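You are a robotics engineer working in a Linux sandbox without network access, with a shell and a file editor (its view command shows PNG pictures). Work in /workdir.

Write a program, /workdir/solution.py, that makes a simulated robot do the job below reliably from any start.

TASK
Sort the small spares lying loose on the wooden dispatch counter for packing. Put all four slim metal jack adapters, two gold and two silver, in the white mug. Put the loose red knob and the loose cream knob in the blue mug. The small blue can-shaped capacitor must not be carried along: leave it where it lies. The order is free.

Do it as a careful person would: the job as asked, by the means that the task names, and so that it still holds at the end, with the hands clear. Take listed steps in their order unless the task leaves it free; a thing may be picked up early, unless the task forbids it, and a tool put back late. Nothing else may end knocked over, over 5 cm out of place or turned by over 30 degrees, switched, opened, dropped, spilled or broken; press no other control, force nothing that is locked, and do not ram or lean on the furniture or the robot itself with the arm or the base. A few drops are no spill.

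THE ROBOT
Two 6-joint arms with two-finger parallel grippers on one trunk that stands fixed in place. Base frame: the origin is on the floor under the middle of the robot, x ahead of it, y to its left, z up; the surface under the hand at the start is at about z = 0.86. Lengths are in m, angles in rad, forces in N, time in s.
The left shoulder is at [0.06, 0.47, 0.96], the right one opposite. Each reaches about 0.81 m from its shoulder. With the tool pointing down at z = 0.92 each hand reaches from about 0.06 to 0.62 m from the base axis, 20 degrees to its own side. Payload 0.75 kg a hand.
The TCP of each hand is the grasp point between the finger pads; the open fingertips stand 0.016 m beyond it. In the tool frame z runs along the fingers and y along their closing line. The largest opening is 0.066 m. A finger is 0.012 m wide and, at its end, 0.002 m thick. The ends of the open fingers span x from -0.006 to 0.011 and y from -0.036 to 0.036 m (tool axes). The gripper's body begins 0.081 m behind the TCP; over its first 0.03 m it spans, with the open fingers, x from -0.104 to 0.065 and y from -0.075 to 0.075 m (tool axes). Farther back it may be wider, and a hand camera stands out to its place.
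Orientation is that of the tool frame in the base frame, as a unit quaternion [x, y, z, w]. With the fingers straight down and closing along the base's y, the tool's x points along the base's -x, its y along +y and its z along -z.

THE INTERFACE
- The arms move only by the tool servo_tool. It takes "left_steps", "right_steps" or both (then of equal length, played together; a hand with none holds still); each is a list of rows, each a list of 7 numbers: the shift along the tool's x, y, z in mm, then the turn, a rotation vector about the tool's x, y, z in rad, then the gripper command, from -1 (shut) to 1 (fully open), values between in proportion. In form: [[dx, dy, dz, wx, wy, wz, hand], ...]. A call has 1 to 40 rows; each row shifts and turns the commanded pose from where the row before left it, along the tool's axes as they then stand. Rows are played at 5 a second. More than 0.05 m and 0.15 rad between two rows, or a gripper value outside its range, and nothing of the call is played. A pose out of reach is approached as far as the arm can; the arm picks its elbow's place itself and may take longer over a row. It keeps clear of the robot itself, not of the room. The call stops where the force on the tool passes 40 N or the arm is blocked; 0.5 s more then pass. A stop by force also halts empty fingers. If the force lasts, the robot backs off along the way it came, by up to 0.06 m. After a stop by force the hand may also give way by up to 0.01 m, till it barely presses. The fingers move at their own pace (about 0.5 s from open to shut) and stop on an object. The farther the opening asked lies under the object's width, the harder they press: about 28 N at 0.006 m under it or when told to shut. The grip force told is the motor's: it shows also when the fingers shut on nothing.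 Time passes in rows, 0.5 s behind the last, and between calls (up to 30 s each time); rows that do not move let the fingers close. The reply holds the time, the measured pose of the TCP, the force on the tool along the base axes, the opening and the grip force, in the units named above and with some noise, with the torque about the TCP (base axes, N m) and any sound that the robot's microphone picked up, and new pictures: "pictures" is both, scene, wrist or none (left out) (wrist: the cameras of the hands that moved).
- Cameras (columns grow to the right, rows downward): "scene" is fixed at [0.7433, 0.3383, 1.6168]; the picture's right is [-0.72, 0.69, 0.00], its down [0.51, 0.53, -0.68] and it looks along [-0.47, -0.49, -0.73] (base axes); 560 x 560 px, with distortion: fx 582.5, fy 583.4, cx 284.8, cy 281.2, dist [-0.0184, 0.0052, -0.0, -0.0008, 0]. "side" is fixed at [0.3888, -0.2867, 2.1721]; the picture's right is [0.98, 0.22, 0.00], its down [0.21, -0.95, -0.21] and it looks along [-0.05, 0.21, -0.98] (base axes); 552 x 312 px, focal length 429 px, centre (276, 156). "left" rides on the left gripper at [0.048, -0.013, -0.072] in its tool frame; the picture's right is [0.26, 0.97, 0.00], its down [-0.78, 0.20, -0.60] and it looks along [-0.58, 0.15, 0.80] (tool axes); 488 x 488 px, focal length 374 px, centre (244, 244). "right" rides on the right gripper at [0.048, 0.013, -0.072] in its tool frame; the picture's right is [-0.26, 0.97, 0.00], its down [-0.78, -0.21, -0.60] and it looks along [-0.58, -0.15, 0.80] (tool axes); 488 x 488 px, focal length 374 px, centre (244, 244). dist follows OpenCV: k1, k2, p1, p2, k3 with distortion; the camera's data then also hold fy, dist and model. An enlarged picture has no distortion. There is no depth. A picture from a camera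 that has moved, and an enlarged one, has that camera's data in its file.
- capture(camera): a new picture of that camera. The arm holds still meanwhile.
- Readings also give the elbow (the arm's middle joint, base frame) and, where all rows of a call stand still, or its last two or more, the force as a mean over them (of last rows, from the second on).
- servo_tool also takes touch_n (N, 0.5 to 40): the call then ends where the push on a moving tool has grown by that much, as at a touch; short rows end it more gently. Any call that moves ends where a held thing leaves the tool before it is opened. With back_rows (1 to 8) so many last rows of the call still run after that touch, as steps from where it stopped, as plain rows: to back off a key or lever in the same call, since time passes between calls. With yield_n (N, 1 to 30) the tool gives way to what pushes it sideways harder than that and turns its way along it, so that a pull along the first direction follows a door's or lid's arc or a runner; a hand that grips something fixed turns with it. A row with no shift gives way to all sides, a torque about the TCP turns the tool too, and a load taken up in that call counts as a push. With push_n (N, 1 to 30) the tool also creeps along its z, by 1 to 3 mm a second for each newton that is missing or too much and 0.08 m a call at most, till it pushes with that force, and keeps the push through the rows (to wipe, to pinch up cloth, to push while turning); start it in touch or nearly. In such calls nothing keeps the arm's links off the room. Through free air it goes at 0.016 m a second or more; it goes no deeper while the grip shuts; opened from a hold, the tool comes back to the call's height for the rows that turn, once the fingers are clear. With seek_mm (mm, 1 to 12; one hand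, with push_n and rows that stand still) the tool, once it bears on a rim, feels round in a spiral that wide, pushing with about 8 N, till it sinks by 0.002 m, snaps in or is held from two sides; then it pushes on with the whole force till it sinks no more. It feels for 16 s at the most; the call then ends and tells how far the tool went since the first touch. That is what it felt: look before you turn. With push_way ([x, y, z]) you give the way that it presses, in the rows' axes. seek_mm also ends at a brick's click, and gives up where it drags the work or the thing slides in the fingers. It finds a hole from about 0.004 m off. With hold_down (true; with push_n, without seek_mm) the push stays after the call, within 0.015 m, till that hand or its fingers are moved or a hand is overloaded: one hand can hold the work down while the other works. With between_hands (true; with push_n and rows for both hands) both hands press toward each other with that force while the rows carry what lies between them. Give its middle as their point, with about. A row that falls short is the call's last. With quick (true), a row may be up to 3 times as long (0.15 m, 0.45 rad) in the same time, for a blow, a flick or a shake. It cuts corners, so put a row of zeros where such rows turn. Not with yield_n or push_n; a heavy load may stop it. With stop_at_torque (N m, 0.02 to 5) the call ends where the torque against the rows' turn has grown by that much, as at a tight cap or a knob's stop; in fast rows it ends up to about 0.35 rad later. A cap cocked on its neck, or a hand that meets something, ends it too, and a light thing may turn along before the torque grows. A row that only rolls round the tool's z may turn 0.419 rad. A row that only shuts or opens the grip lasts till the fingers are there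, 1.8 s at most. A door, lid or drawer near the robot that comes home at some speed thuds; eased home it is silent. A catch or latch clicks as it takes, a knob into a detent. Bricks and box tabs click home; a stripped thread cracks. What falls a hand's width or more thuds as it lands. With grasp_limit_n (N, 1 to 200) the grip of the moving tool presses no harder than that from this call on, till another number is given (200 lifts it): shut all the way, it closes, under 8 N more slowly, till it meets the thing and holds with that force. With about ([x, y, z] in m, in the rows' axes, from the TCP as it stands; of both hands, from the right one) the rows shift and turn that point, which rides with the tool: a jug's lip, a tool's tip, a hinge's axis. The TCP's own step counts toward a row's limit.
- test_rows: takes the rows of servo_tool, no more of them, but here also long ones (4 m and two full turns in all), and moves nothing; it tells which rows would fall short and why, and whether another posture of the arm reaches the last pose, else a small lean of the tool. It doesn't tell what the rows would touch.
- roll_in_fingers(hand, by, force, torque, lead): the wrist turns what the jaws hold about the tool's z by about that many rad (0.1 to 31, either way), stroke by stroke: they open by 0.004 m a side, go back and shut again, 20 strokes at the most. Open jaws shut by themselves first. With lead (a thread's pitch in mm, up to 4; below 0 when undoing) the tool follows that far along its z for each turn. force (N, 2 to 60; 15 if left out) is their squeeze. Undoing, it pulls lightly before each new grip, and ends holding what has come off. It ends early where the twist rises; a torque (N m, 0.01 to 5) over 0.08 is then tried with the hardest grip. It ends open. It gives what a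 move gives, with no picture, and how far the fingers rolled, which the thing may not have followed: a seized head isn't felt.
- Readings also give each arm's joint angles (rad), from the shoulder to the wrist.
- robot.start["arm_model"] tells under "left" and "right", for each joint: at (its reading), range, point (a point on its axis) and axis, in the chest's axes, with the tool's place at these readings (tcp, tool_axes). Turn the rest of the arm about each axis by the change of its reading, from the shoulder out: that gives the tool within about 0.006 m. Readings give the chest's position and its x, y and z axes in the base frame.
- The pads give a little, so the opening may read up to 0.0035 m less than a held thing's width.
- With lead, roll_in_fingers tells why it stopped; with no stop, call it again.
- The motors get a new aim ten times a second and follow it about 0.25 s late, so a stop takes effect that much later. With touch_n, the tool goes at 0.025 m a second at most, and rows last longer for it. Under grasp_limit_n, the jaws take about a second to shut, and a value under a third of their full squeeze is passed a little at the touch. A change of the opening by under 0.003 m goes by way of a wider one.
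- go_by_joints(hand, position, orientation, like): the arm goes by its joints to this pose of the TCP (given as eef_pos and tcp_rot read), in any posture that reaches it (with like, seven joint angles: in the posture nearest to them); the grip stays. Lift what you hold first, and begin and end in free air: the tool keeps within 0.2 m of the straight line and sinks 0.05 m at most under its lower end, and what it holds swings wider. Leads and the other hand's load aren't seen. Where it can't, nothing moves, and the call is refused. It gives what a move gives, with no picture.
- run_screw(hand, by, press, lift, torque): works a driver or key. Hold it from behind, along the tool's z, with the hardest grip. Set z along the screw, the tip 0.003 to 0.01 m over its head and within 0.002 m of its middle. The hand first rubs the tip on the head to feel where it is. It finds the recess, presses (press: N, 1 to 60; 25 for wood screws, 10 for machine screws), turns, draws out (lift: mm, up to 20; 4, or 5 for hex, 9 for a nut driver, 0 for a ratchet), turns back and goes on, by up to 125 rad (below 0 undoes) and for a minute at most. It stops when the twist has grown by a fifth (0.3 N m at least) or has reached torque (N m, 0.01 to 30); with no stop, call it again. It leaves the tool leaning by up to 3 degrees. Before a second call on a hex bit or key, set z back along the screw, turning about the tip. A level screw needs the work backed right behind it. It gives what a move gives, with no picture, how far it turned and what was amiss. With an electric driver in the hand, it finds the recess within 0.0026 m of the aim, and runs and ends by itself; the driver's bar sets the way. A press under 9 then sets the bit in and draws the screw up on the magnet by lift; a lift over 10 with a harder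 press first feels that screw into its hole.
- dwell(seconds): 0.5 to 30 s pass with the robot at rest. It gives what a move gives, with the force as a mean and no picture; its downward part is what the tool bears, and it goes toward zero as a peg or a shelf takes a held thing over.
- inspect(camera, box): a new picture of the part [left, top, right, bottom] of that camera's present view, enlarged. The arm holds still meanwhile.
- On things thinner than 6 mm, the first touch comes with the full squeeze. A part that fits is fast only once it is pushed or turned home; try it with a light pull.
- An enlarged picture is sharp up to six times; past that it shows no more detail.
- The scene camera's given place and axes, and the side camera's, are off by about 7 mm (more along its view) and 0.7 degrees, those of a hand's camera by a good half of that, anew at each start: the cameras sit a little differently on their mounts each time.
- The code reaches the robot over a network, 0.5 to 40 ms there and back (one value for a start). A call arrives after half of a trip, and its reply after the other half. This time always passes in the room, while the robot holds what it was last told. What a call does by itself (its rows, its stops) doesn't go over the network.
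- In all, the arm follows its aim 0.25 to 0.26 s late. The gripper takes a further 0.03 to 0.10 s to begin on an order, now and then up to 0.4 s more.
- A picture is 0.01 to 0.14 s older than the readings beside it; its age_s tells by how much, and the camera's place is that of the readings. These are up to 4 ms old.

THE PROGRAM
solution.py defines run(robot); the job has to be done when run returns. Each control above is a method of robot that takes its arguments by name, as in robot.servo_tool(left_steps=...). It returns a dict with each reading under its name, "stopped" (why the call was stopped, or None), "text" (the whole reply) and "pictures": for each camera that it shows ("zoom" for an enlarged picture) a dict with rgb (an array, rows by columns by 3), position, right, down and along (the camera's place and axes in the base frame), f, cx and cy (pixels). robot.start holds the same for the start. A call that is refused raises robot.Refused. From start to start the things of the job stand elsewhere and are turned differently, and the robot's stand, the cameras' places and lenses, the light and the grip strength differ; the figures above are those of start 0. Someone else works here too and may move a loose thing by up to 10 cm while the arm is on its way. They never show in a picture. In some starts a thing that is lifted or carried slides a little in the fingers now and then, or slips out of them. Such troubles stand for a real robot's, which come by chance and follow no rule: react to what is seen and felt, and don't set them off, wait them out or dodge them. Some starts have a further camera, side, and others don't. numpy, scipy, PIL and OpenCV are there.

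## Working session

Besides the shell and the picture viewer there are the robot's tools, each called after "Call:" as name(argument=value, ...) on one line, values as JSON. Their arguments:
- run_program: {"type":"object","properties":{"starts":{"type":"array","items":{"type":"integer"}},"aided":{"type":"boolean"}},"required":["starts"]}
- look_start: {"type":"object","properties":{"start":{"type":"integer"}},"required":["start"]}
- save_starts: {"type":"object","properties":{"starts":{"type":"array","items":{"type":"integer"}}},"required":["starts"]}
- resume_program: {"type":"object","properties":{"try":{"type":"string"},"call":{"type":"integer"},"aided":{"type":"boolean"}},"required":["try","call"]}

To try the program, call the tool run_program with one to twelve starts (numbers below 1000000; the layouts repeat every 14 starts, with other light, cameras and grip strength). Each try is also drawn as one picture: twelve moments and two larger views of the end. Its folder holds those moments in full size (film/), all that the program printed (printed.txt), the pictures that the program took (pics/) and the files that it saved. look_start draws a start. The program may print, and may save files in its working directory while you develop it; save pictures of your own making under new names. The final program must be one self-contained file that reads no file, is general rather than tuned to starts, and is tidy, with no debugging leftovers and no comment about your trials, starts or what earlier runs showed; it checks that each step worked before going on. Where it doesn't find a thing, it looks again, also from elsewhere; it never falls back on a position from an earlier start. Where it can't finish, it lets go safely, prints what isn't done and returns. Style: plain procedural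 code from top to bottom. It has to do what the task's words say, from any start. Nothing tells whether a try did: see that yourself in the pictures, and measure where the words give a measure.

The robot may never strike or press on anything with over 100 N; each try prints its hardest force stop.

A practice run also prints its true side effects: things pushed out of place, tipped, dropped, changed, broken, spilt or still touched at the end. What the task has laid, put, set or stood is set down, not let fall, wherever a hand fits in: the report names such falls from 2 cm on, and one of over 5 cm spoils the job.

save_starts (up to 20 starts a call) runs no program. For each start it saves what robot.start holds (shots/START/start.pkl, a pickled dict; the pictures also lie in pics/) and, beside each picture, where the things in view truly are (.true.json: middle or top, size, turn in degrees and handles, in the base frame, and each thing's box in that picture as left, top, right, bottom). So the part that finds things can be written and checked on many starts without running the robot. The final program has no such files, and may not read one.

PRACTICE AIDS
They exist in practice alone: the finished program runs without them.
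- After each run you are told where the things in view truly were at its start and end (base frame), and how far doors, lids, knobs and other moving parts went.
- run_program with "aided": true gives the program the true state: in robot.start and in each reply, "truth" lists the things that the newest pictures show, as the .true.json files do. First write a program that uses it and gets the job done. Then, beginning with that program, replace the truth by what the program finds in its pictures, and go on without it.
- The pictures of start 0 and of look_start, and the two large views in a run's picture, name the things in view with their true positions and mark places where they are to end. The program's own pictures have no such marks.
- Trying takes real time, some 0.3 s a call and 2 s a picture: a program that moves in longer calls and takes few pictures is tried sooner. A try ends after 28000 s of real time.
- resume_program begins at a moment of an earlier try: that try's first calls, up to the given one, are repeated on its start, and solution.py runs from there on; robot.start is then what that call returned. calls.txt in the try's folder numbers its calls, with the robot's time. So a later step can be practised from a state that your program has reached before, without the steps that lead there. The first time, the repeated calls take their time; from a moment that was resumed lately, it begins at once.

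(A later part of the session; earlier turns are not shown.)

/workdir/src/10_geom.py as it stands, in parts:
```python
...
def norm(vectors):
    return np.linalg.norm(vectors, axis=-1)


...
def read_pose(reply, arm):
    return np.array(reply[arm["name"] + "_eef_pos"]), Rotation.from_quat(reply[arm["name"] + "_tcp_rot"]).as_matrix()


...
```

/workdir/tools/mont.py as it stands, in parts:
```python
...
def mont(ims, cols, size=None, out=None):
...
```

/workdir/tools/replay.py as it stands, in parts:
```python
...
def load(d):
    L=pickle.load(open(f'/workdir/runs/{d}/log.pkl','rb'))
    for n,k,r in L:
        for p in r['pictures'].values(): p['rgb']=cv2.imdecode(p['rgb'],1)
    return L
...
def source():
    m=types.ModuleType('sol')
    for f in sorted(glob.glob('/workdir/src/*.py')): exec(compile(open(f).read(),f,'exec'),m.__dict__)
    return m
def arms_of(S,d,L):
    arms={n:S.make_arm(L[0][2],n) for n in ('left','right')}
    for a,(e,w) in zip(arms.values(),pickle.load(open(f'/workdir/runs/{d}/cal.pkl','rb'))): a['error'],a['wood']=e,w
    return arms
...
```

```bash
cd /workdir; cat tools/replay.py; cat tools/calls.py; cat > /tmp/a.py <<'E'
import sys; sys.path.insert(0,'/workdir/tools')
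import pickle, numpy as np
np.set_printoptions(precision=4, suppress=True, linewidth=200)
log=pickle.load(open('/workdir/runs/008_start58/log.pkl','rb'))
for rng in (range(99,116),range(149,165),range(175,192),range(242,257)):
  for i in rng:
    n,k,r=log[i]
    if n!='servo_tool': continue
    rows=np.array(k.get('right_steps',[[0]*7]))
    print(i,len(rows),rows[:,:3].sum(0).round(1),rows[-1,6].round(2),np.array(r['right_eef_pos']),r['right_force'],r['right_finger_gap'],r['right_grasp_force'],r['stopped'] and r['stopped'][:30])
  print()
E
python3 /tmp/a.py; ls runs/008_start58; cat runs/008_start58/printed.txt | head
```

```text
import pickle, cv2, numpy as np, glob, sys, types
np.set_printoptions(precision=3,suppress=True,linewidth=200)
def load(d):
    L=pickle.load(open(f'/workdir/runs/{d}/log.pkl','rb'))
    for n,k,r in L:
        for p in r['pictures'].values(): p['rgb']=cv2.imdecode(p['rgb'],1)
    return L
class Done(Exception): pass
class Fake:
    Refused=RuntimeError
    def __init__(s,L): s.L=L; s.start=L[0][2]; s.i=0
    def __getattr__(s,name):
        def call(**k):
            while True:
                s.i+=1
                if s.i>=len(s.L): raise Done()
                if s.L[s.i][0]==name: return s.L[s.i][2]
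        return call
def source():
    m=types.ModuleType('sol')
    for f in sorted(glob.glob('/workdir/src/*.py')): exec(compile(open(f).read(),f,'exec'),m.__dict__)
    return m
def arms_of(S,d,L):
    arms={n:S.make_arm(L[0][2],n) for n in ('left','right')}
    for a,(e,w) in zip(arms.values(),pickle.load(open(f'/workdir/runs/{d}/cal.pkl','rb'))): a['error'],a['wood']=e,w
    return arms
def view_at(S,arms,L,c):
    k=c
    while L[k][0]=='capture': k-=1
    v=S.make_view(arms[L[c][1]['camera']],{**L[k][2],**L[c][2]}); S.add_layers(v); return v
import sys; sys.path.insert(0,'/workdir/tools')
from replay import *; from mont import mont
# calls.py run cols size call...
L=load(sys.argv[1]); ims=[]
for c in sys.argv[4:]:
    for p in L[int(c)][2]['pictures'].values():
        im=(255*(p['rgb']/255.)**0.75).astype('u1'); cv2.putText(im,c,(4,24),0,0.9,(255,255,0),2); ims.append(im)
mont(ims,int(sys.argv[2]),(int(sys.argv[3]),)*2,'view/a.png')
99 11 [-127.5  263.    10. ] -0.21 [ 0.3933 -0.2429  1.0098] [-12.0, -9.6, -6.2] 0.0259 0.2 None
100 9 [ -7.1   8.3 112.4] -0.21 [ 0.3996 -0.2386  0.9022] [2.1, 2.5, 6.7] 0.0259 0.1 None
102 1 [ 2.6 -2.3  2. ] -0.21 [ 0.3977 -0.2399  0.8992] [2.2, 0.8, 3.9] 0.0259 0.0 None
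103 2 [ 0.1  0.4 19.1] -0.21 [ 0.3954 -0.2417  0.8806] [2.2, 1.8, 6.1] 0.0259 0.0 None
104 1 [-1.5  1.7  5. ] -0.21 [ 0.397  -0.2407  0.8768] [1.3, 2.4, 8.6] 0.0259 0.0 None
105 1 [0.1 0.3 1.7] -0.21 [ 0.3972 -0.2405  0.8766] [4.3, 3.0, 15.7] 0.025 0.0 None
106 1 [0.3 0.  1.5] -0.21 [ 0.3972 -0.2405  0.8765] [6.1, 2.8, 17.2] 0.025 0.1 None
107 1 [0.4 0.1 1.4] -0.21 [ 0.3972 -0.2405  0.8765] [3.3, 2.5, 17.8] 0.025 0.0 None
108 1 [0.4 0.1 1.5] -0.21 [ 0.3971 -0.2405  0.8764] [3.7, 2.5, 19.6] 0.025 0.0 None
109 1 [0.3 0.1 1.4] -0.21 [ 0.3971 -0.2405  0.8765] [-7.9, -5.6, 15.6] 0.025 0.0 None
110 1 [0.3 0.1 1.5] -0.21 [ 0.3971 -0.2406  0.8765] [-2.5, -3.3, 20.2] 0.025 0.0 None
111 1 [0.3 0.2 1.5] -0.21 [ 0.3972 -0.2405  0.8765] [-1.6, -2.8, 22.2] 0.025 0.0 None
112 4 [0. 0. 0.] -1.0 [ 0.3973 -0.2391  0.8762] [-1.3, -1.5, 20.7] 0.0116 30.1 None
113 10 [   5.9   -8.2 -144.5] -1.0 [ 0.396  -0.24    0.9736] [2.6, 3.4, 6.2] 0.0002 23.3 stopped in row 10 (right hand)
114 4 [  4.   -4.1 -47.8] -1.0 [ 0.3953 -0.2408  1.0061] [-3.7, -1.2, -8.0] 0.0002 23.4 None
115 4 [0. 0. 0.] -0.21 [ 0.3952 -0.2403  1.007 ] [-2.9, -1.7, -2.0] 0.026 0.0 None

149 5 [-16.1   2.7   0.5] -0.21 [ 0.3911 -0.2435  1.0044] [14.2, 9.5, 1.1] 0.026 0.1 None
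150 9 [  0.9  -5.1 107.4] -0.21 [ 0.3868 -0.2433  0.9107] [3.5, 2.0, 6.4] 0.026 0.1 None
152 3 [ 1.4 -0.6 20.1] -0.21 [ 0.3881 -0.2425  0.8899] [2.7, 2.7, 5.6] 0.026 0.0 None
153 2 [-0.   0.4 12.5] -0.21 [ 0.3876 -0.2437  0.8768] [1.3, 1.7, 5.1] 0.026 0.0 None
154 1 [ 0.3 -0.5  2.2] -0.21 [ 0.3876 -0.2435  0.8762] [-2.1, -0.6, 10.1] 0.026 0.2 None
155 1 [ 0.3 -0.3  1.6] -0.21 [ 0.3877 -0.2435  0.8761] [-2.6, -0.8, 13.7] 0.0265 0.9 None
156 1 [ 0.2 -0.3  1.5] -0.21 [ 0.3878 -0.2434  0.876 ] [1.9, 1.5, 19.0] 0.0269 2.2 None
157 1 [ 0.2 -0.2  1.5] -0.21 [ 0.3878 -0.2433  0.8761] [-1.7, -1.6, 19.5] 0.027 2.5 None
158 1 [ 0.2 -0.1  1.6] -0.21 [ 0.3878 -0.2433  0.8761] [0.1, 1.5, 21.8] 0.0268 2.6 None
159 1 [ 0.2 -0.1  1.6] -0.21 [ 0.3879 -0.2432  0.8761] [-3.6, -0.2, 25.4] 0.027 3.0 None
160 1 [0.1 0.  1.6] -0.21 [ 0.3879 -0.2431  0.8761] [-2.8, -0.4, 27.7] 0.0273 3.7 None
161 1 [0.1 0.1 1.6] -0.21 [ 0.388  -0.2431  0.876 ] [-5.1, -2.3, 31.2] 0.0274 4.1 None
162 4 [0. 0. 0.] -1.0 [ 0.3887 -0.246   0.8758] [-5.7, -3.6, -2.1] 0.0146 0.0 stopped in row 1 (right hand):
163 10 [  -1.4    6.1 -144.8] -1.0 [ 0.3875 -0.2473  1.01  ] [0.0, -0.5, -8.7] 0.0116 29.7 None
164 24 [ 52.1 -85.6  10.5] -1.0 [ 0.5218 -0.2915  1.0331] [3.3, 1.4, -1.9] 0.0116 30.5 None

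175 22 [  16.2 -115.7  -18.5] -0.21 [ 0.4247 -0.3202  1.0107] [12.5, 6.5, 2.4] 0.0256 0.0 None
176 9 [-17.8  25.3 104.1] -0.21 [ 0.4218 -0.3225  0.9119] [1.9, 1.3, 5.3] 0.0256 0.1 None
178 3 [-4.8  5.2 18.9] -0.21 [ 0.4235 -0.3214  0.8915] [2.1, 1.8, 4.7] 0.0256 0.0 None
179 1 [-1.4  1.8  9.4] -0.21 [ 0.4231 -0.3216  0.8823] [2.1, 1.9, 5.6] 0.0256 0.0 None
180 1 [-0.7  0.2  2.4] -0.21 [ 0.4232 -0.3216  0.8819] [2.1, 2.7, 10.8] 0.0254 0.0 None
181 1 [-0.5  0.1  2. ] -0.21 [ 0.4233 -0.3215  0.882 ] [-4.3, 0.1, 12.2] 0.0254 0.0 None
182 1 [-0.4  0.   2.2] -0.21 [ 0.4234 -0.3215  0.8819] [-2.0, 2.4, 17.9] 0.0253 0.0 None
183 1 [-0.3 -0.   2.1] -0.21 [ 0.4234 -0.3214  0.8819] [-2.1, 2.6, 20.9] 0.0251 0.1 None
184 1 [-0.3 -0.1  2.1] -0.21 [ 0.4235 -0.3214  0.8818] [0.7, 5.2, 26.9] 0.0247 0.0 None
185 1 [-0.2 -0.1  2. ] -0.21 [ 0.4235 -0.3214  0.8818] [-2.5, 3.7, 26.1] 0.0247 0.0 None
186 1 [-0.2 -0.2  2.1] -0.21 [ 0.4235 -0.3214  0.8818] [0.7, 7.1, 29.5] 0.0247 0.0 None
187 1 [-0.2 -0.2  2. ] -0.21 [ 0.4234 -0.3216  0.8816] [-2.1, 5.3, 33.1] 0.0246 0.0 None
188 4 [0. 0. 0.] -1.0 [ 0.425  -0.3186  0.8802] [-2.6, 5.4, 27.3] 0.0115 29.8 None
189 10 [  21.   -35.5 -137.4] -1.0 [ 0.4263 -0.3256  0.9809] [7.0, 2.5, 5.1] 0.0001 23.6 stopped in row 10 (right hand)
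190 4 [  8.7 -12.  -40.8] -1.0 [ 0.4245 -0.326   1.0108] [-1.9, -1.3, -7.9] 0.0001 23.0 None
191 4 [0. 0. 0.] -0.21 [ 0.4247 -0.3261  1.0108] [1.9, 0.9, 1.1] 0.0262 0.1 None

242 9 [-51.4 -46.8  82.4] -0.21 [ 0.4159 -0.3261  0.9155] [2.2, 3.1, 5.6] 0.0263 0.1 None
244 2 [-9.4 -8.5 15.2] -0.21 [ 0.4166 -0.3266  0.8953] [1.5, 1.7, 4.8] 0.0263 0.1 None
245 1 [-4.7 -4.6  7.5] -0.21 [ 0.4172 -0.3267  0.8856] [2.2, 2.4, 5.9] 0.0263 0.1 None
246 1 [-1.3 -1.2  1.5] -0.21 [ 0.4173 -0.3265  0.8853] [0.9, 4.0, 9.4] 0.0263 0.1 None
247 1 [-1.2 -0.8  1.3] -0.21 [ 0.4174 -0.3264  0.8852] [-0.1, 2.7, 11.7] 0.0256 0.1 None
248 1 [-1.1 -0.7  1.3] -0.21 [ 0.4174 -0.3264  0.8852] [-2.4, 2.1, 14.7] 0.0255 0.0 None
249 1 [-1.1 -0.7  1.2] -0.21 [ 0.4175 -0.3263  0.8851] [-3.9, 1.7, 17.7] 0.0253 0.1 None
250 1 [-1.1 -0.5  1.2] -0.21 [ 0.4174 -0.3261  0.885 ] [-1.2, 4.9, 19.9] 0.0252 0.1 None
251 1 [-0.8 -0.4  1.2] -0.21 [ 0.4174 -0.326   0.885 ] [-4.2, 3.1, 22.3] 0.0251 0.0 None
252 1 [-0.8 -0.3  1.3] -0.21 [ 0.4175 -0.326   0.8849] [-4.6, 3.2, 23.9] 0.025 0.1 None
253 1 [-0.8 -0.2  1.1] -0.21 [ 0.4175 -0.3259  0.885 ] [-6.1, 2.3, 25.9] 0.025 0.1 None
254 4 [0. 0. 0.] -1.0 [ 0.4203 -0.3271  0.8851] [-2.0, 0.6, 21.5] 0.0117 29.4 None
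255 10 [  70.5   61.5 -102.9] -1.0 [ 0.4144 -0.3283  0.9944] [0.4, -0.5, -8.1] 0.0111 29.3 None
256 2 [ 14.8  15.6 -24.8] -1.0 [ 0.4141 -0.3289  1.0278] [-0.2, 0.2, -8.2] 0.0111 30.4 None

cal.pkl
calls.txt
dev.txt
film
film.png
floors.pkl
log.pkl
pics
printed.txt
solution.py
```

```bash
cd /workdir; cat > /tmp/a.py <<'E'
import sys,re,glob; sys.path.insert(0,'/workdir/tools')
from replay import *
S=source()
for d in sorted(glob.glob('/workdir/runs/008*')):
    name=d.split('/')[-1]
    L=pickle.load(open(d+'/log.pkl','rb')); arms=arms_of(S,name,L)
    print(name)
    lines=open(d+'/dev.txt').read().split('\n')
    for li,l in enumerate(lines):
        m=re.match(r'\[(\d+) t=.*\] settle (\w+) n=(\d+) err (.*)',l)
        if not m: continue
        e,n=int(m[1]),int(m[3]); out=[]
        nxt=next(x for x in lines[li+1:] if re.search('pick_up|put_in|set_down',x)).split()[2]
        for i in range(e-n+1,e+1):
            k=L[i][1]; an=list(k)[0].split('_')[0]; arm=arms[an]
            j=i-1
            while L[j][0]=='capture': j-=1
            p0,f0=S.read_pose(L[j][2],arm); p1,_=S.read_pose(L[i][2],arm)
            cmd=f0@np.array(k[an+'_steps'])[:,:3].sum(0)
            if not out: out.append('F%.0f|'%L[j][2][an+'_force'][2])
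            out.append('%.1f/%.1f F%.0f'%(-(p1-p0)[2]*1000,-cmd[2],L[i][2][an+'_force'][2]))
        print('  ',nxt[:4],'  '.join(out[:7]),m[4], 'then F%.0f'%L[e+1][2][an+'_force'][2])
E
python3 /tmp/a.py
```

```text
008_start57
   pick F7|  20.6/20.0 F8  15.7/15.0 F6  2.6/3.0 F12 [0.8 0.  0.3] then F9
   put_ F6|  3.2/2.1 F3  20.1/20.1 F7  19.0/20.1 F6  9.3/8.7 F6 [0.2 0.2 0.9] then F6
   pick F6|  4.1/2.2 F5  16.3/17.7 F6  4.6/5.5 F8  0.1/1.4 F13  -0.0/1.3 F13  0.1/1.3 F15 [ 0.5 -0.4  1.2] then F12
   put_ F7|  12.6/20.0 F6  20.8/20.1 F6  16.9/17.6 F6  0.1/4.9 F6  4.2/4.8 F6 [0.5 0.3 0.9] then F3
   pick F7|  22.5/20.1 F6  6.2/3.8 F6  0.1/-2.4 F-3  -3.2/-2.5 F-4 [ 1.3 -0.6  0.7] then F0
   put_ F8|  24.3/20.0 F7  32.4/20.0 F5  6.7/10.7 F6  4.2/5.7 F4 [ 1.6 -1.1  1.9] then F4
   pick F5|  29.1/20.0 F4  -1.8/-1.3 F-4 [-0.4  0.4  0.5] then F1
   set_ F5|  2.7/2.1 F6  20.8/20.1 F5  16.0/17.1 F5  3.9/5.1 F8  0.2/1.5 F10  -0.0/1.3 F4 [-0.2 -0.8  1.5] then F-1
   pick F6|  3.2/2.3 F4  18.0/20.1 F8  7.4/6.6 F7 [-0.2 -0.7  0.2] then F12
   put_ F6|  5.7/2.2 F3  16.7/20.1 F8  20.0/20.0 F5  7.0/7.4 F6 [-0.9 -0.3  1.6] then F0
   pick F7|  20.2/20.1 F6  16.7/17.7 F7  4.1/5.2 F10  0.1/1.5 F8  0.1/1.4 F15  0.1/1.3 F15 [ 1.2 -0.   1.2] then F10
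   put_ F7|  2.2/2.0 F6  22.0/20.0 F7  19.6/20.0 F6  19.4/19.4 F7  4.6/4.9 F7 [ 0.2 -0.   0.6] then F6
   pick F1|  16.9/17.8 F7  4.7/5.2 F4 [ 0.8 -0.3  0.9] then F-1
   put_ F8|  30.7/20.0 F7  23.6/20.0 F6  10.7/8.7 F5 [-0.7  0.1 -0.4] then F-3
008_start58
   pick F6|  20.4/19.9 F6  6.4/6.3 F9 [-0.2  0.6  0.7] then F11
   put_ F6|  19.9/20.2 F7  20.1/20.1 F6  18.3/18.3 F6  4.8/4.5 F6 [ 0.3 -0.2 -0.1] then F6
   pick F6|  20.0/20.0 F5  6.0/6.4 F6  0.1/1.3 F9  0.1/1.2 F14 [ 0.3 -0.   1.1] then F12
   put_ F6|  20.3/20.1 F7  22.0/20.0 F4  15.2/17.1 F5  6.4/5.7 F7 [ 0.1  0.3 -0.1] then F6
   pick F-4|  16.8/19.4 F5  6.5/6.8 F6  2.0/1.2 F7 [-0.5  0.3 -0.8] then F7
   put_ F6|  20.2/20.1 F6  21.6/20.0 F6  18.6/20.0 F6  8.4/8.6 F6 [-0.2  0.4  1.8] then F1
   pick F7|  3.0/1.8 F4  18.6/19.1 F6  3.8/5.2 F9  0.2/1.7 F16  0.1/1.5 F17  -0.0/1.4 F18 [ 0.4 -0.   1.5] then F21
   pick F6|  20.8/20.1 F6  13.1/12.5 F5  0.6/2.3 F10  0.1/1.7 F14  0.1/1.6 F19  -0.1/1.5 F20 [0.1 0.2 1.6] then F-2
   put_ F6|  19.9/20.0 F7  20.7/20.0 F6  14.8/15.4 F6  6.0/4.4 F5 [ 0.7 -0.8 -1.6] then F-4
   pick F5|  20.4/20.1 F5  9.2/9.7 F6  0.4/2.5 F11  -0.1/2.1 F12  0.1/2.1 F18  -0.0/2.0 F21 [-0.1  0.5  1.8] then F27
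   pick F6|  4.5/1.8 F-1  15.1/18.0 F5  6.9/6.7 F7 [-0.5 -0.1  0.6] then F5
   set_ F6|  21.1/19.9 F6  6.5/5.0 F5 [-0.2 -1.  -1.1] then F8
   pick F6|  20.2/19.7 F5  9.7/10.0 F6  0.3/2.3 F9  0.1/1.9 F12  -0.0/1.8 F15  0.1/1.8 F18 [0.2 0.5 1.5] then F22
   put_ F6|  18.6/19.9 F6  20.8/20.0 F6  5.8/6.5 F5 [0.6 0.1 1.6] then F5
   pick F7|  20.9/20.0 F6  4.8/5.3 F5 [-0.3 -0.   0.9] then F0
   put_ F7|  24.7/20.2 F7  20.5/20.0 F-5  15.0/20.1 F6  10.0/9.1 F6 [-0.1  0.2  0.8] then F-2
008_start59
   pick F6|  2.6/1.9 F4  16.0/17.6 F4  6.4/5.7 F6 [ 0.7 -0.4 -0.3] then F7
   put_ F6|  20.4/20.1 F6  19.7/20.1 F6  17.1/17.5 F6  4.6/4.7 F5 [-0.5 -0.2  0.3] then F4
   pick F6|  20.5/19.9 F5  5.9/5.5 F5 [-0.4  0.1  0.1] then F8
   put_ F5|  20.1/20.1 F3  19.7/20.0 F6  20.1/20.1 F6  5.4/5.4 F6 [-0.2  0.5  0.6] then F2
   pick F4|  20.6/20.0 F5  8.3/5.7 F0  0.2/-2.1 F2  0.4/-2.3 F-2  -1.1/-2.7 F-2  -2.7/-1.6 F4 [-0.1  1.2  1.1] then F-1
   put_ F6|  25.1/20.1 F6  21.9/20.0 F5  12.5/18.3 F6  9.4/9.0 F4 [ 0.2 -0.3  1.2] then F0
   pick F7|  19.3/20.0 F6  9.0/8.8 F7  2.4/1.5 F7 [-1.3  0.7 -0.9] then F4
   put_ F5|  16.4/19.8 F5  14.4/16.9 F5  6.1/6.1 F5 [ 0.5 -1.2  0.7] then F2
   pick F6|  20.1/20.0 F6  11.8/11.8 F5  2.2/2.7 F5 [ 0.1 -0.1  0.5] then F5
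   put_ F6|  3.7/1.8 F3  18.5/19.9 F7  20.9/20.1 F6  5.7/6.0 F5 [ 1.2 -0.6  1. ] then F1
   pick F5|  20.4/19.9 F4  3.9/5.1 F6  2.0/1.6 F6 [-0.4 -0.2 -0.5] then F8
   put_ F6|  19.8/19.9 F5  27.8/19.9 F5 [-1.2 -0.2  0.5] then F4
008_start60
   pick F6|  21.8/19.9 F5  4.2/5.1 F6  1.9/1.4 F6 [-0.3 -0.2 -0.6] then F7
   put_ F6|  3.1/2.3 F6  19.9/20.0 F7  19.3/20.0 F7  17.8/17.3 F7  3.2/3.9 F7 [ 0.2 -0.2  0.7] then F4
   pick F6|  20.0/20.0 F6  5.5/6.0 F5 [ 0.1 -1.   1.1] then F3
   put_ F7|  35.6/20.1 F7  28.9/20.1 F3  5.7/7.4 F2 [-0.6 -0.2  2.9] then F2
   pick F6|  19.6/20.0 F6  15.6/15.2 F6  3.2/3.3 F6 [0.3 0.1 0.1] then F7
   put_ F7|  5.0/2.0 F2  17.2/19.9 F6  21.4/20.1 F6  6.2/6.3 F5 [-0.2  0.   0.9] then F2
   pick F7|  19.4/19.9 F6  11.5/11.2 F7  2.9/2.1 F6 [ 0.3 -0.1 -0.8] then F6
   put_ F7|  4.0/2.2 F2  18.6/19.9 F7  19.3/19.9 F6  7.4/7.2 F6 [0.4 0.2 1. ] then F4
   pick F6|  3.3/1.8 F4  15.5/18.0 F6  7.3/6.4 F6 [ 0.3 -1.2 -0.3] then F10
   put_ F7|  2.9/2.3 F6  18.5/20.0 F7  19.9/19.9 F7  16.2/17.1 F6  4.7/5.0 F7 [-0.1 -0.9  0.6] then F5
   pick F5|  20.0/19.5 F6  4.8/4.5 F5 [-0.5  0.1 -0.1] then F8
   put_ F6|  26.7/20.0 F5  30.7/20.1 F5  6.7/10.9 F4  6.1/5.8 F4 [ 0.3 -0.2  0.3] then F-3
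008_start61
   pick F6|  20.5/20.2 F7  11.0/10.7 F7  1.0/1.9 F7 [ 0.5 -0.8  0.9] then F11
   put_ F6|  2.6/1.7 F4  18.4/20.0 F6  20.0/20.1 F6  9.0/7.9 F6 [-0.2  0.1  0.2] then F6
   pick F6|  20.0/20.0 F6  15.1/14.3 F6  2.3/2.5 F9 [ 0.  -0.3  0.3] then F12
   put_ F6|  2.4/1.8 F2  19.9/20.0 F7  19.3/20.0 F7  7.6/7.8 F6 [-0.1  0.3  1.6] then F5
   pick F6|  21.0/20.1 F6  14.4/14.2 F7  2.4/3.1 F9 [ 0.4 -0.2  0.8] then F11
   put_ F7|  4.4/1.9 F4  17.6/19.9 F6  20.3/20.1 F6  7.2/6.9 F6 [0.2 0.1 0.7] then F5
   pick F6|  20.3/20.1 F5  6.6/6.6 F5 [ 0.  -0.4  0.9] then F3
   put_ F-10|  -0.8/1.9 F4  40.4/20.1 F5  20.4/19.8 F4  3.6/4.5 F4 [ 0.1 -1.   1. ] then F-1
   pick F5|  3.1/1.8 F3  17.2/18.4 F4  5.4/5.6 F7 [0.1 0.7 0.6] then F8
   put_ F6|  20.6/20.2 F6  19.7/20.1 F6  19.8/20.1 F6  5.6/5.7 F7 [-0.4  0.5  0.6] then F7
   pick F5|  20.0/19.9 F5  13.9/13.9 F6  2.9/3.2 F6 [-0.2 -0.1  0.3] then F12
   put_ F7|  3.9/2.2 F-8  26.8/20.0 F6  12.2/12.7 F5  2.8/3.4 F5 [-0.4 -0.9  0.6] then F-3
008_start62
   pick F7|  20.4/20.0 F7  6.0/6.4 F6  2.2/1.3 F5 [ 0.5 -0.5 -0.9] then F5
   put_ F6|  19.3/19.9 F6  20.4/19.9 F6  18.7/18.4 F7  4.7/4.4 F6 [-0.  -0.  -0.2] then F7
   pick F7|  19.7/19.7 F7  10.4/9.8 F6  1.4/1.4 F7 [ 0.2 -0.1  0. ] then F10
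   put_ F7|  4.7/2.2 F2  17.8/19.9 F7  19.9/19.9 F6  7.7/7.8 F7 [ 0.4 -0.1  1.4] then F-2
   pick F7|  19.9/19.8 F6  9.7/10.1 F7  2.7/2.6 F7 [ 0.2  0.2 -0.2] then F5
   put_ F7|  2.8/2.2 F2  19.7/20.0 F7  20.3/19.9 F6  6.3/6.7 F6 [0.9 0.3 1.4] then F5
   pick F6|  23.0/20.0 F6  14.6/14.6 F5  6.9/3.6 F5  -1.5/-3.4 F-3  -2.7/-1.9 F-0 [-0.1 -0.3  0.8] then F-1
   put_ F7|  31.8/20.0 F6  20.8/20.0 F6  10.3/12.0 F5  7.3/4.3 F3 [-0.4 -0.4 -2.9] then F-5
   pick F6|  20.0/20.0 F7  16.6/16.3 F6  4.2/3.8 F6 [-0.2 -0.4 -0.4] then F8
   put_ F7|  20.9/20.1 F7  19.7/20.0 F6  19.0/19.6 F6  4.8/5.3 F6 [-0.1  0.1  0.9] then F-2
   pick F3|  17.9/20.1 F6  7.7/7.8 F6  3.0/1.4 F3  2.5/-1.6 F0  0.1/-4.1 F1  -5.5/-4.2 F-2 [0.1 0.8 0.2] then F0
   put_ F-2|  0.2/1.9 F8  31.7/20.1 F6  19.4/20.0 F5  4.6/9.4 F5  7.7/6.0 F5 [ 0.4 -0.2 -1.1] then F5
008_start63
   pick F7|  19.7/20.0 F6  17.1/17.1 F6  5.3/4.3 F7 [-1.  -0.4 -1. ] then F11
   put_ F6|  2.1/1.9 F3  22.4/20.0 F7  17.7/16.5 F4 [-0.3 -0.4  2.9] then F-4
   pick F6|  20.3/20.0 F7  21.5/20.0 F6  6.8/7.2 F6  0.8/1.5 F7 [-0.3  0.   0.6] then F8
   put_ F6|  5.9/2.0 F6  31.4/20.0 F5  21.1/20.0 F4  3.0/12.6 F6  10.4/10.3 F5 [-0.  -1.6  2. ] then F-0
   pick F2|  8.1/20.0 F6  16.9/18.2 F6  5.7/5.5 F6 [-0.   0.1  0.3] then F8
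   put_ F6|  24.8/19.8 F7  25.9/20.1 F6  18.3/16.8 F4  -0.6/2.7 F1  3.4/3.3 F5 [ 0.2 -0.4 -0.1] then F-1
   pick F6|  21.5/20.0 F6  17.1/16.5 F6  3.6/3.5 F5 [ 0.2 -0.7 -0.1] then F9
   put_ F6|  3.0/1.9 F-4  21.0/20.0 F4  15.5/17.7 F6  5.8/6.1 F6 [ 0.1 -0.   1. ] then F4
   pick F5|  14.6/20.1 F5  17.8/18.8 F6  5.4/5.4 F7 [-0.7 -0.2  0.5] then F8
   put_ F7|  22.2/20.0 F7  18.6/20.0 F7  19.0/20.0 F6  11.1/10.8 F7 [1.2 0.2 2. ] then F4
   pick F6|  19.6/20.2 F7  15.4/15.1 F6  3.0/3.4 F4 [-0.5 -0.   0.4] then F8
   put_ F7|  5.0/2.1 F-7  31.3/19.9 F5  8.2/9.8 F5  3.9/3.4 F4 [ 0.8  0.4 -0.4] then F-2
008_start65
   pick F7|  21.1/19.9 F6  3.0/5.3 F6  3.3/2.7 F6 [-0.3  0.1 -0.6] then F5
   put_ F7|  20.1/20.1 F7  19.3/20.0 F7  20.5/19.7 F7  4.8/4.3 F6 [ 0.1 -0.8 -0.4] then F2
   pick F7|  2.4/1.9 F2  18.9/19.9 F5  10.6/10.8 F7  2.5/2.5 F5 [-0.5  0.6  0. ] then F7
   put_ F7|  8.0/1.9 F1  15.4/20.0 F6  20.7/18.5 F4 [-0.5 -0.8  2.6] then F1
   pick F6|  20.5/19.9 F6  13.7/13.8 F6  2.6/3.3 F5 [0.2 0.4 0.8] then F7
   put_ F8|  3.7/1.9 F4  20.9/20.0 F8  18.0/20.0 F6  8.3/6.6 F7 [-0.1 -0.9 -0.8] then F5
   pick F7|  4.0/1.9 F1  18.0/20.0 F6  7.2/7.8 F6  5.0/1.8 F4  0.1/-3.2 F2  -0.0/-3.3 F-1 [0.1 0.7 0. ] then F0
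   set_ F6|  4.3/1.8 F4  14.7/18.5 F7  8.4/7.5 F7 [0.4 0.8 0.2] then F1
   pick F7|  19.3/19.9 F6  13.8/14.2 F7  4.7/3.8 F6 [-0.1 -0.1 -0.9] then F7
   put_ F8|  24.5/20.0 F7  14.2/18.0 F2  5.5/7.4 F5  3.8/3.0 F6 [-0.3  0.2 -0.7] then F1
   pick F-3|  16.3/18.4 F5  7.8/6.1 F4 [ 0.1  0.  -1. ] then F0
   put_ F3|  23.1/20.0 F5  24.1/20.0 F5  14.2/14.1 F5  1.0/3.3 F4 [-0.1  0.1  2.3] then F-1
   pick F5|  20.8/19.9 F2  13.4/13.9 F5  4.2/3.8 F4 [-0.4  0.  -0.4] then F3
   put_ F6|  6.3/1.9 F3  22.4/19.9 F6  26.2/20.0 F3  7.8/12.3 F6  7.5/6.5 F4 [-0.3  0.3 -0.2] then F-0
```

```bash
cd /workdir; cat tools/mont.py; cat > /tmp/a.py <<'E'
import sys,re,glob; sys.path.insert(0,'/workdir/tools')
from replay import *; from mont import mont
S=source(); ims=[]
for d in sorted(glob.glob('/workdir/runs/008*')):
    F=pickle.load(open(d+'/floors.pkl','rb'))
    for i,(c,a,b) in enumerate(F):
        ch=(b-a)[S.norm(S.STENCIL)<0.028]; e=S.norm((ch-np.median(ch,axis=0))/[0.08,0.1,0.3]); v=np.mean(e>1)
        if 0.07<v<0.31:
            print(d[-2:],c,i>=len(F)-2,round(v,3))
            for x in (a,b):
                g=x[...,2]; rgb=np.exp(np.dstack([g+x[...,0],g,g-x[...,1]]))-4
                im=cv2.resize((255*(np.clip(rgb,0,255)/255)**0.7).astype('u1'),(200,200)); cv2.putText(im,'%s %d %s'%(d[-2:],c,'no' if i>=len(F)-2 else 'yes'),(2,16),0,0.55,(255,0,0),2); cv2.circle(im,(100,100),56,(0,255,0),1); ims.append(im)
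mont(ims,6,(200,200),'view/a.png')
E
python3 /tmp/a.py
```

```text
import pickle, sys, numpy as np, cv2
def mont(ims, cols, size=None, out=None):
    if size is None: size=(max(i.shape[1] for i in ims),max(i.shape[0] for i in ims))
    rows=(len(ims)+cols-1)//cols
    M=np.zeros((rows*size[1],cols*size[0],3),np.uint8)
    for k,im in enumerate(ims):
        s=min(size[0]/im.shape[1],size[1]/im.shape[0])
        if s!=1: im=cv2.resize(im,(int(im.shape[1]*s),int(im.shape[0]*s)),interpolation=cv2.INTER_AREA if s<1 else cv2.INTER_CUBIC)
        r,c=divmod(k,cols)
        M[r*size[1]:r*size[1]+im.shape[0],c*size[0]:c*size[0]+im.shape[1]]=im
    if out: cv2.imwrite(out,M[...,::-1])
    return M
if __name__=='__main__':
    cam=sys.argv[1]; ims=[]
    for s in range(int(sys.argv[2]),int(sys.argv[3])):
        d=pickle.load(open(f'shots/{s}/start.pkl','rb'))
        if cam in d['pictures']:
            im=d['pictures'][cam]['rgb'].copy()
            cv2.putText(im,str(s),(5,25),0,0.8,(255,255,0),2); ims.append(im)
    mont(ims,4,(480,440),f'view/m_{cam}.png')
57 170 False 0.166
57 188 False 0.148
58 98 False 0.122
58 292 True 0.087
59 98 False 0.222
59 159 True 0.131
60 194 False 0.301
62 116 False 0.305
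63 200 True 0.08
65 183 True 0.139
```

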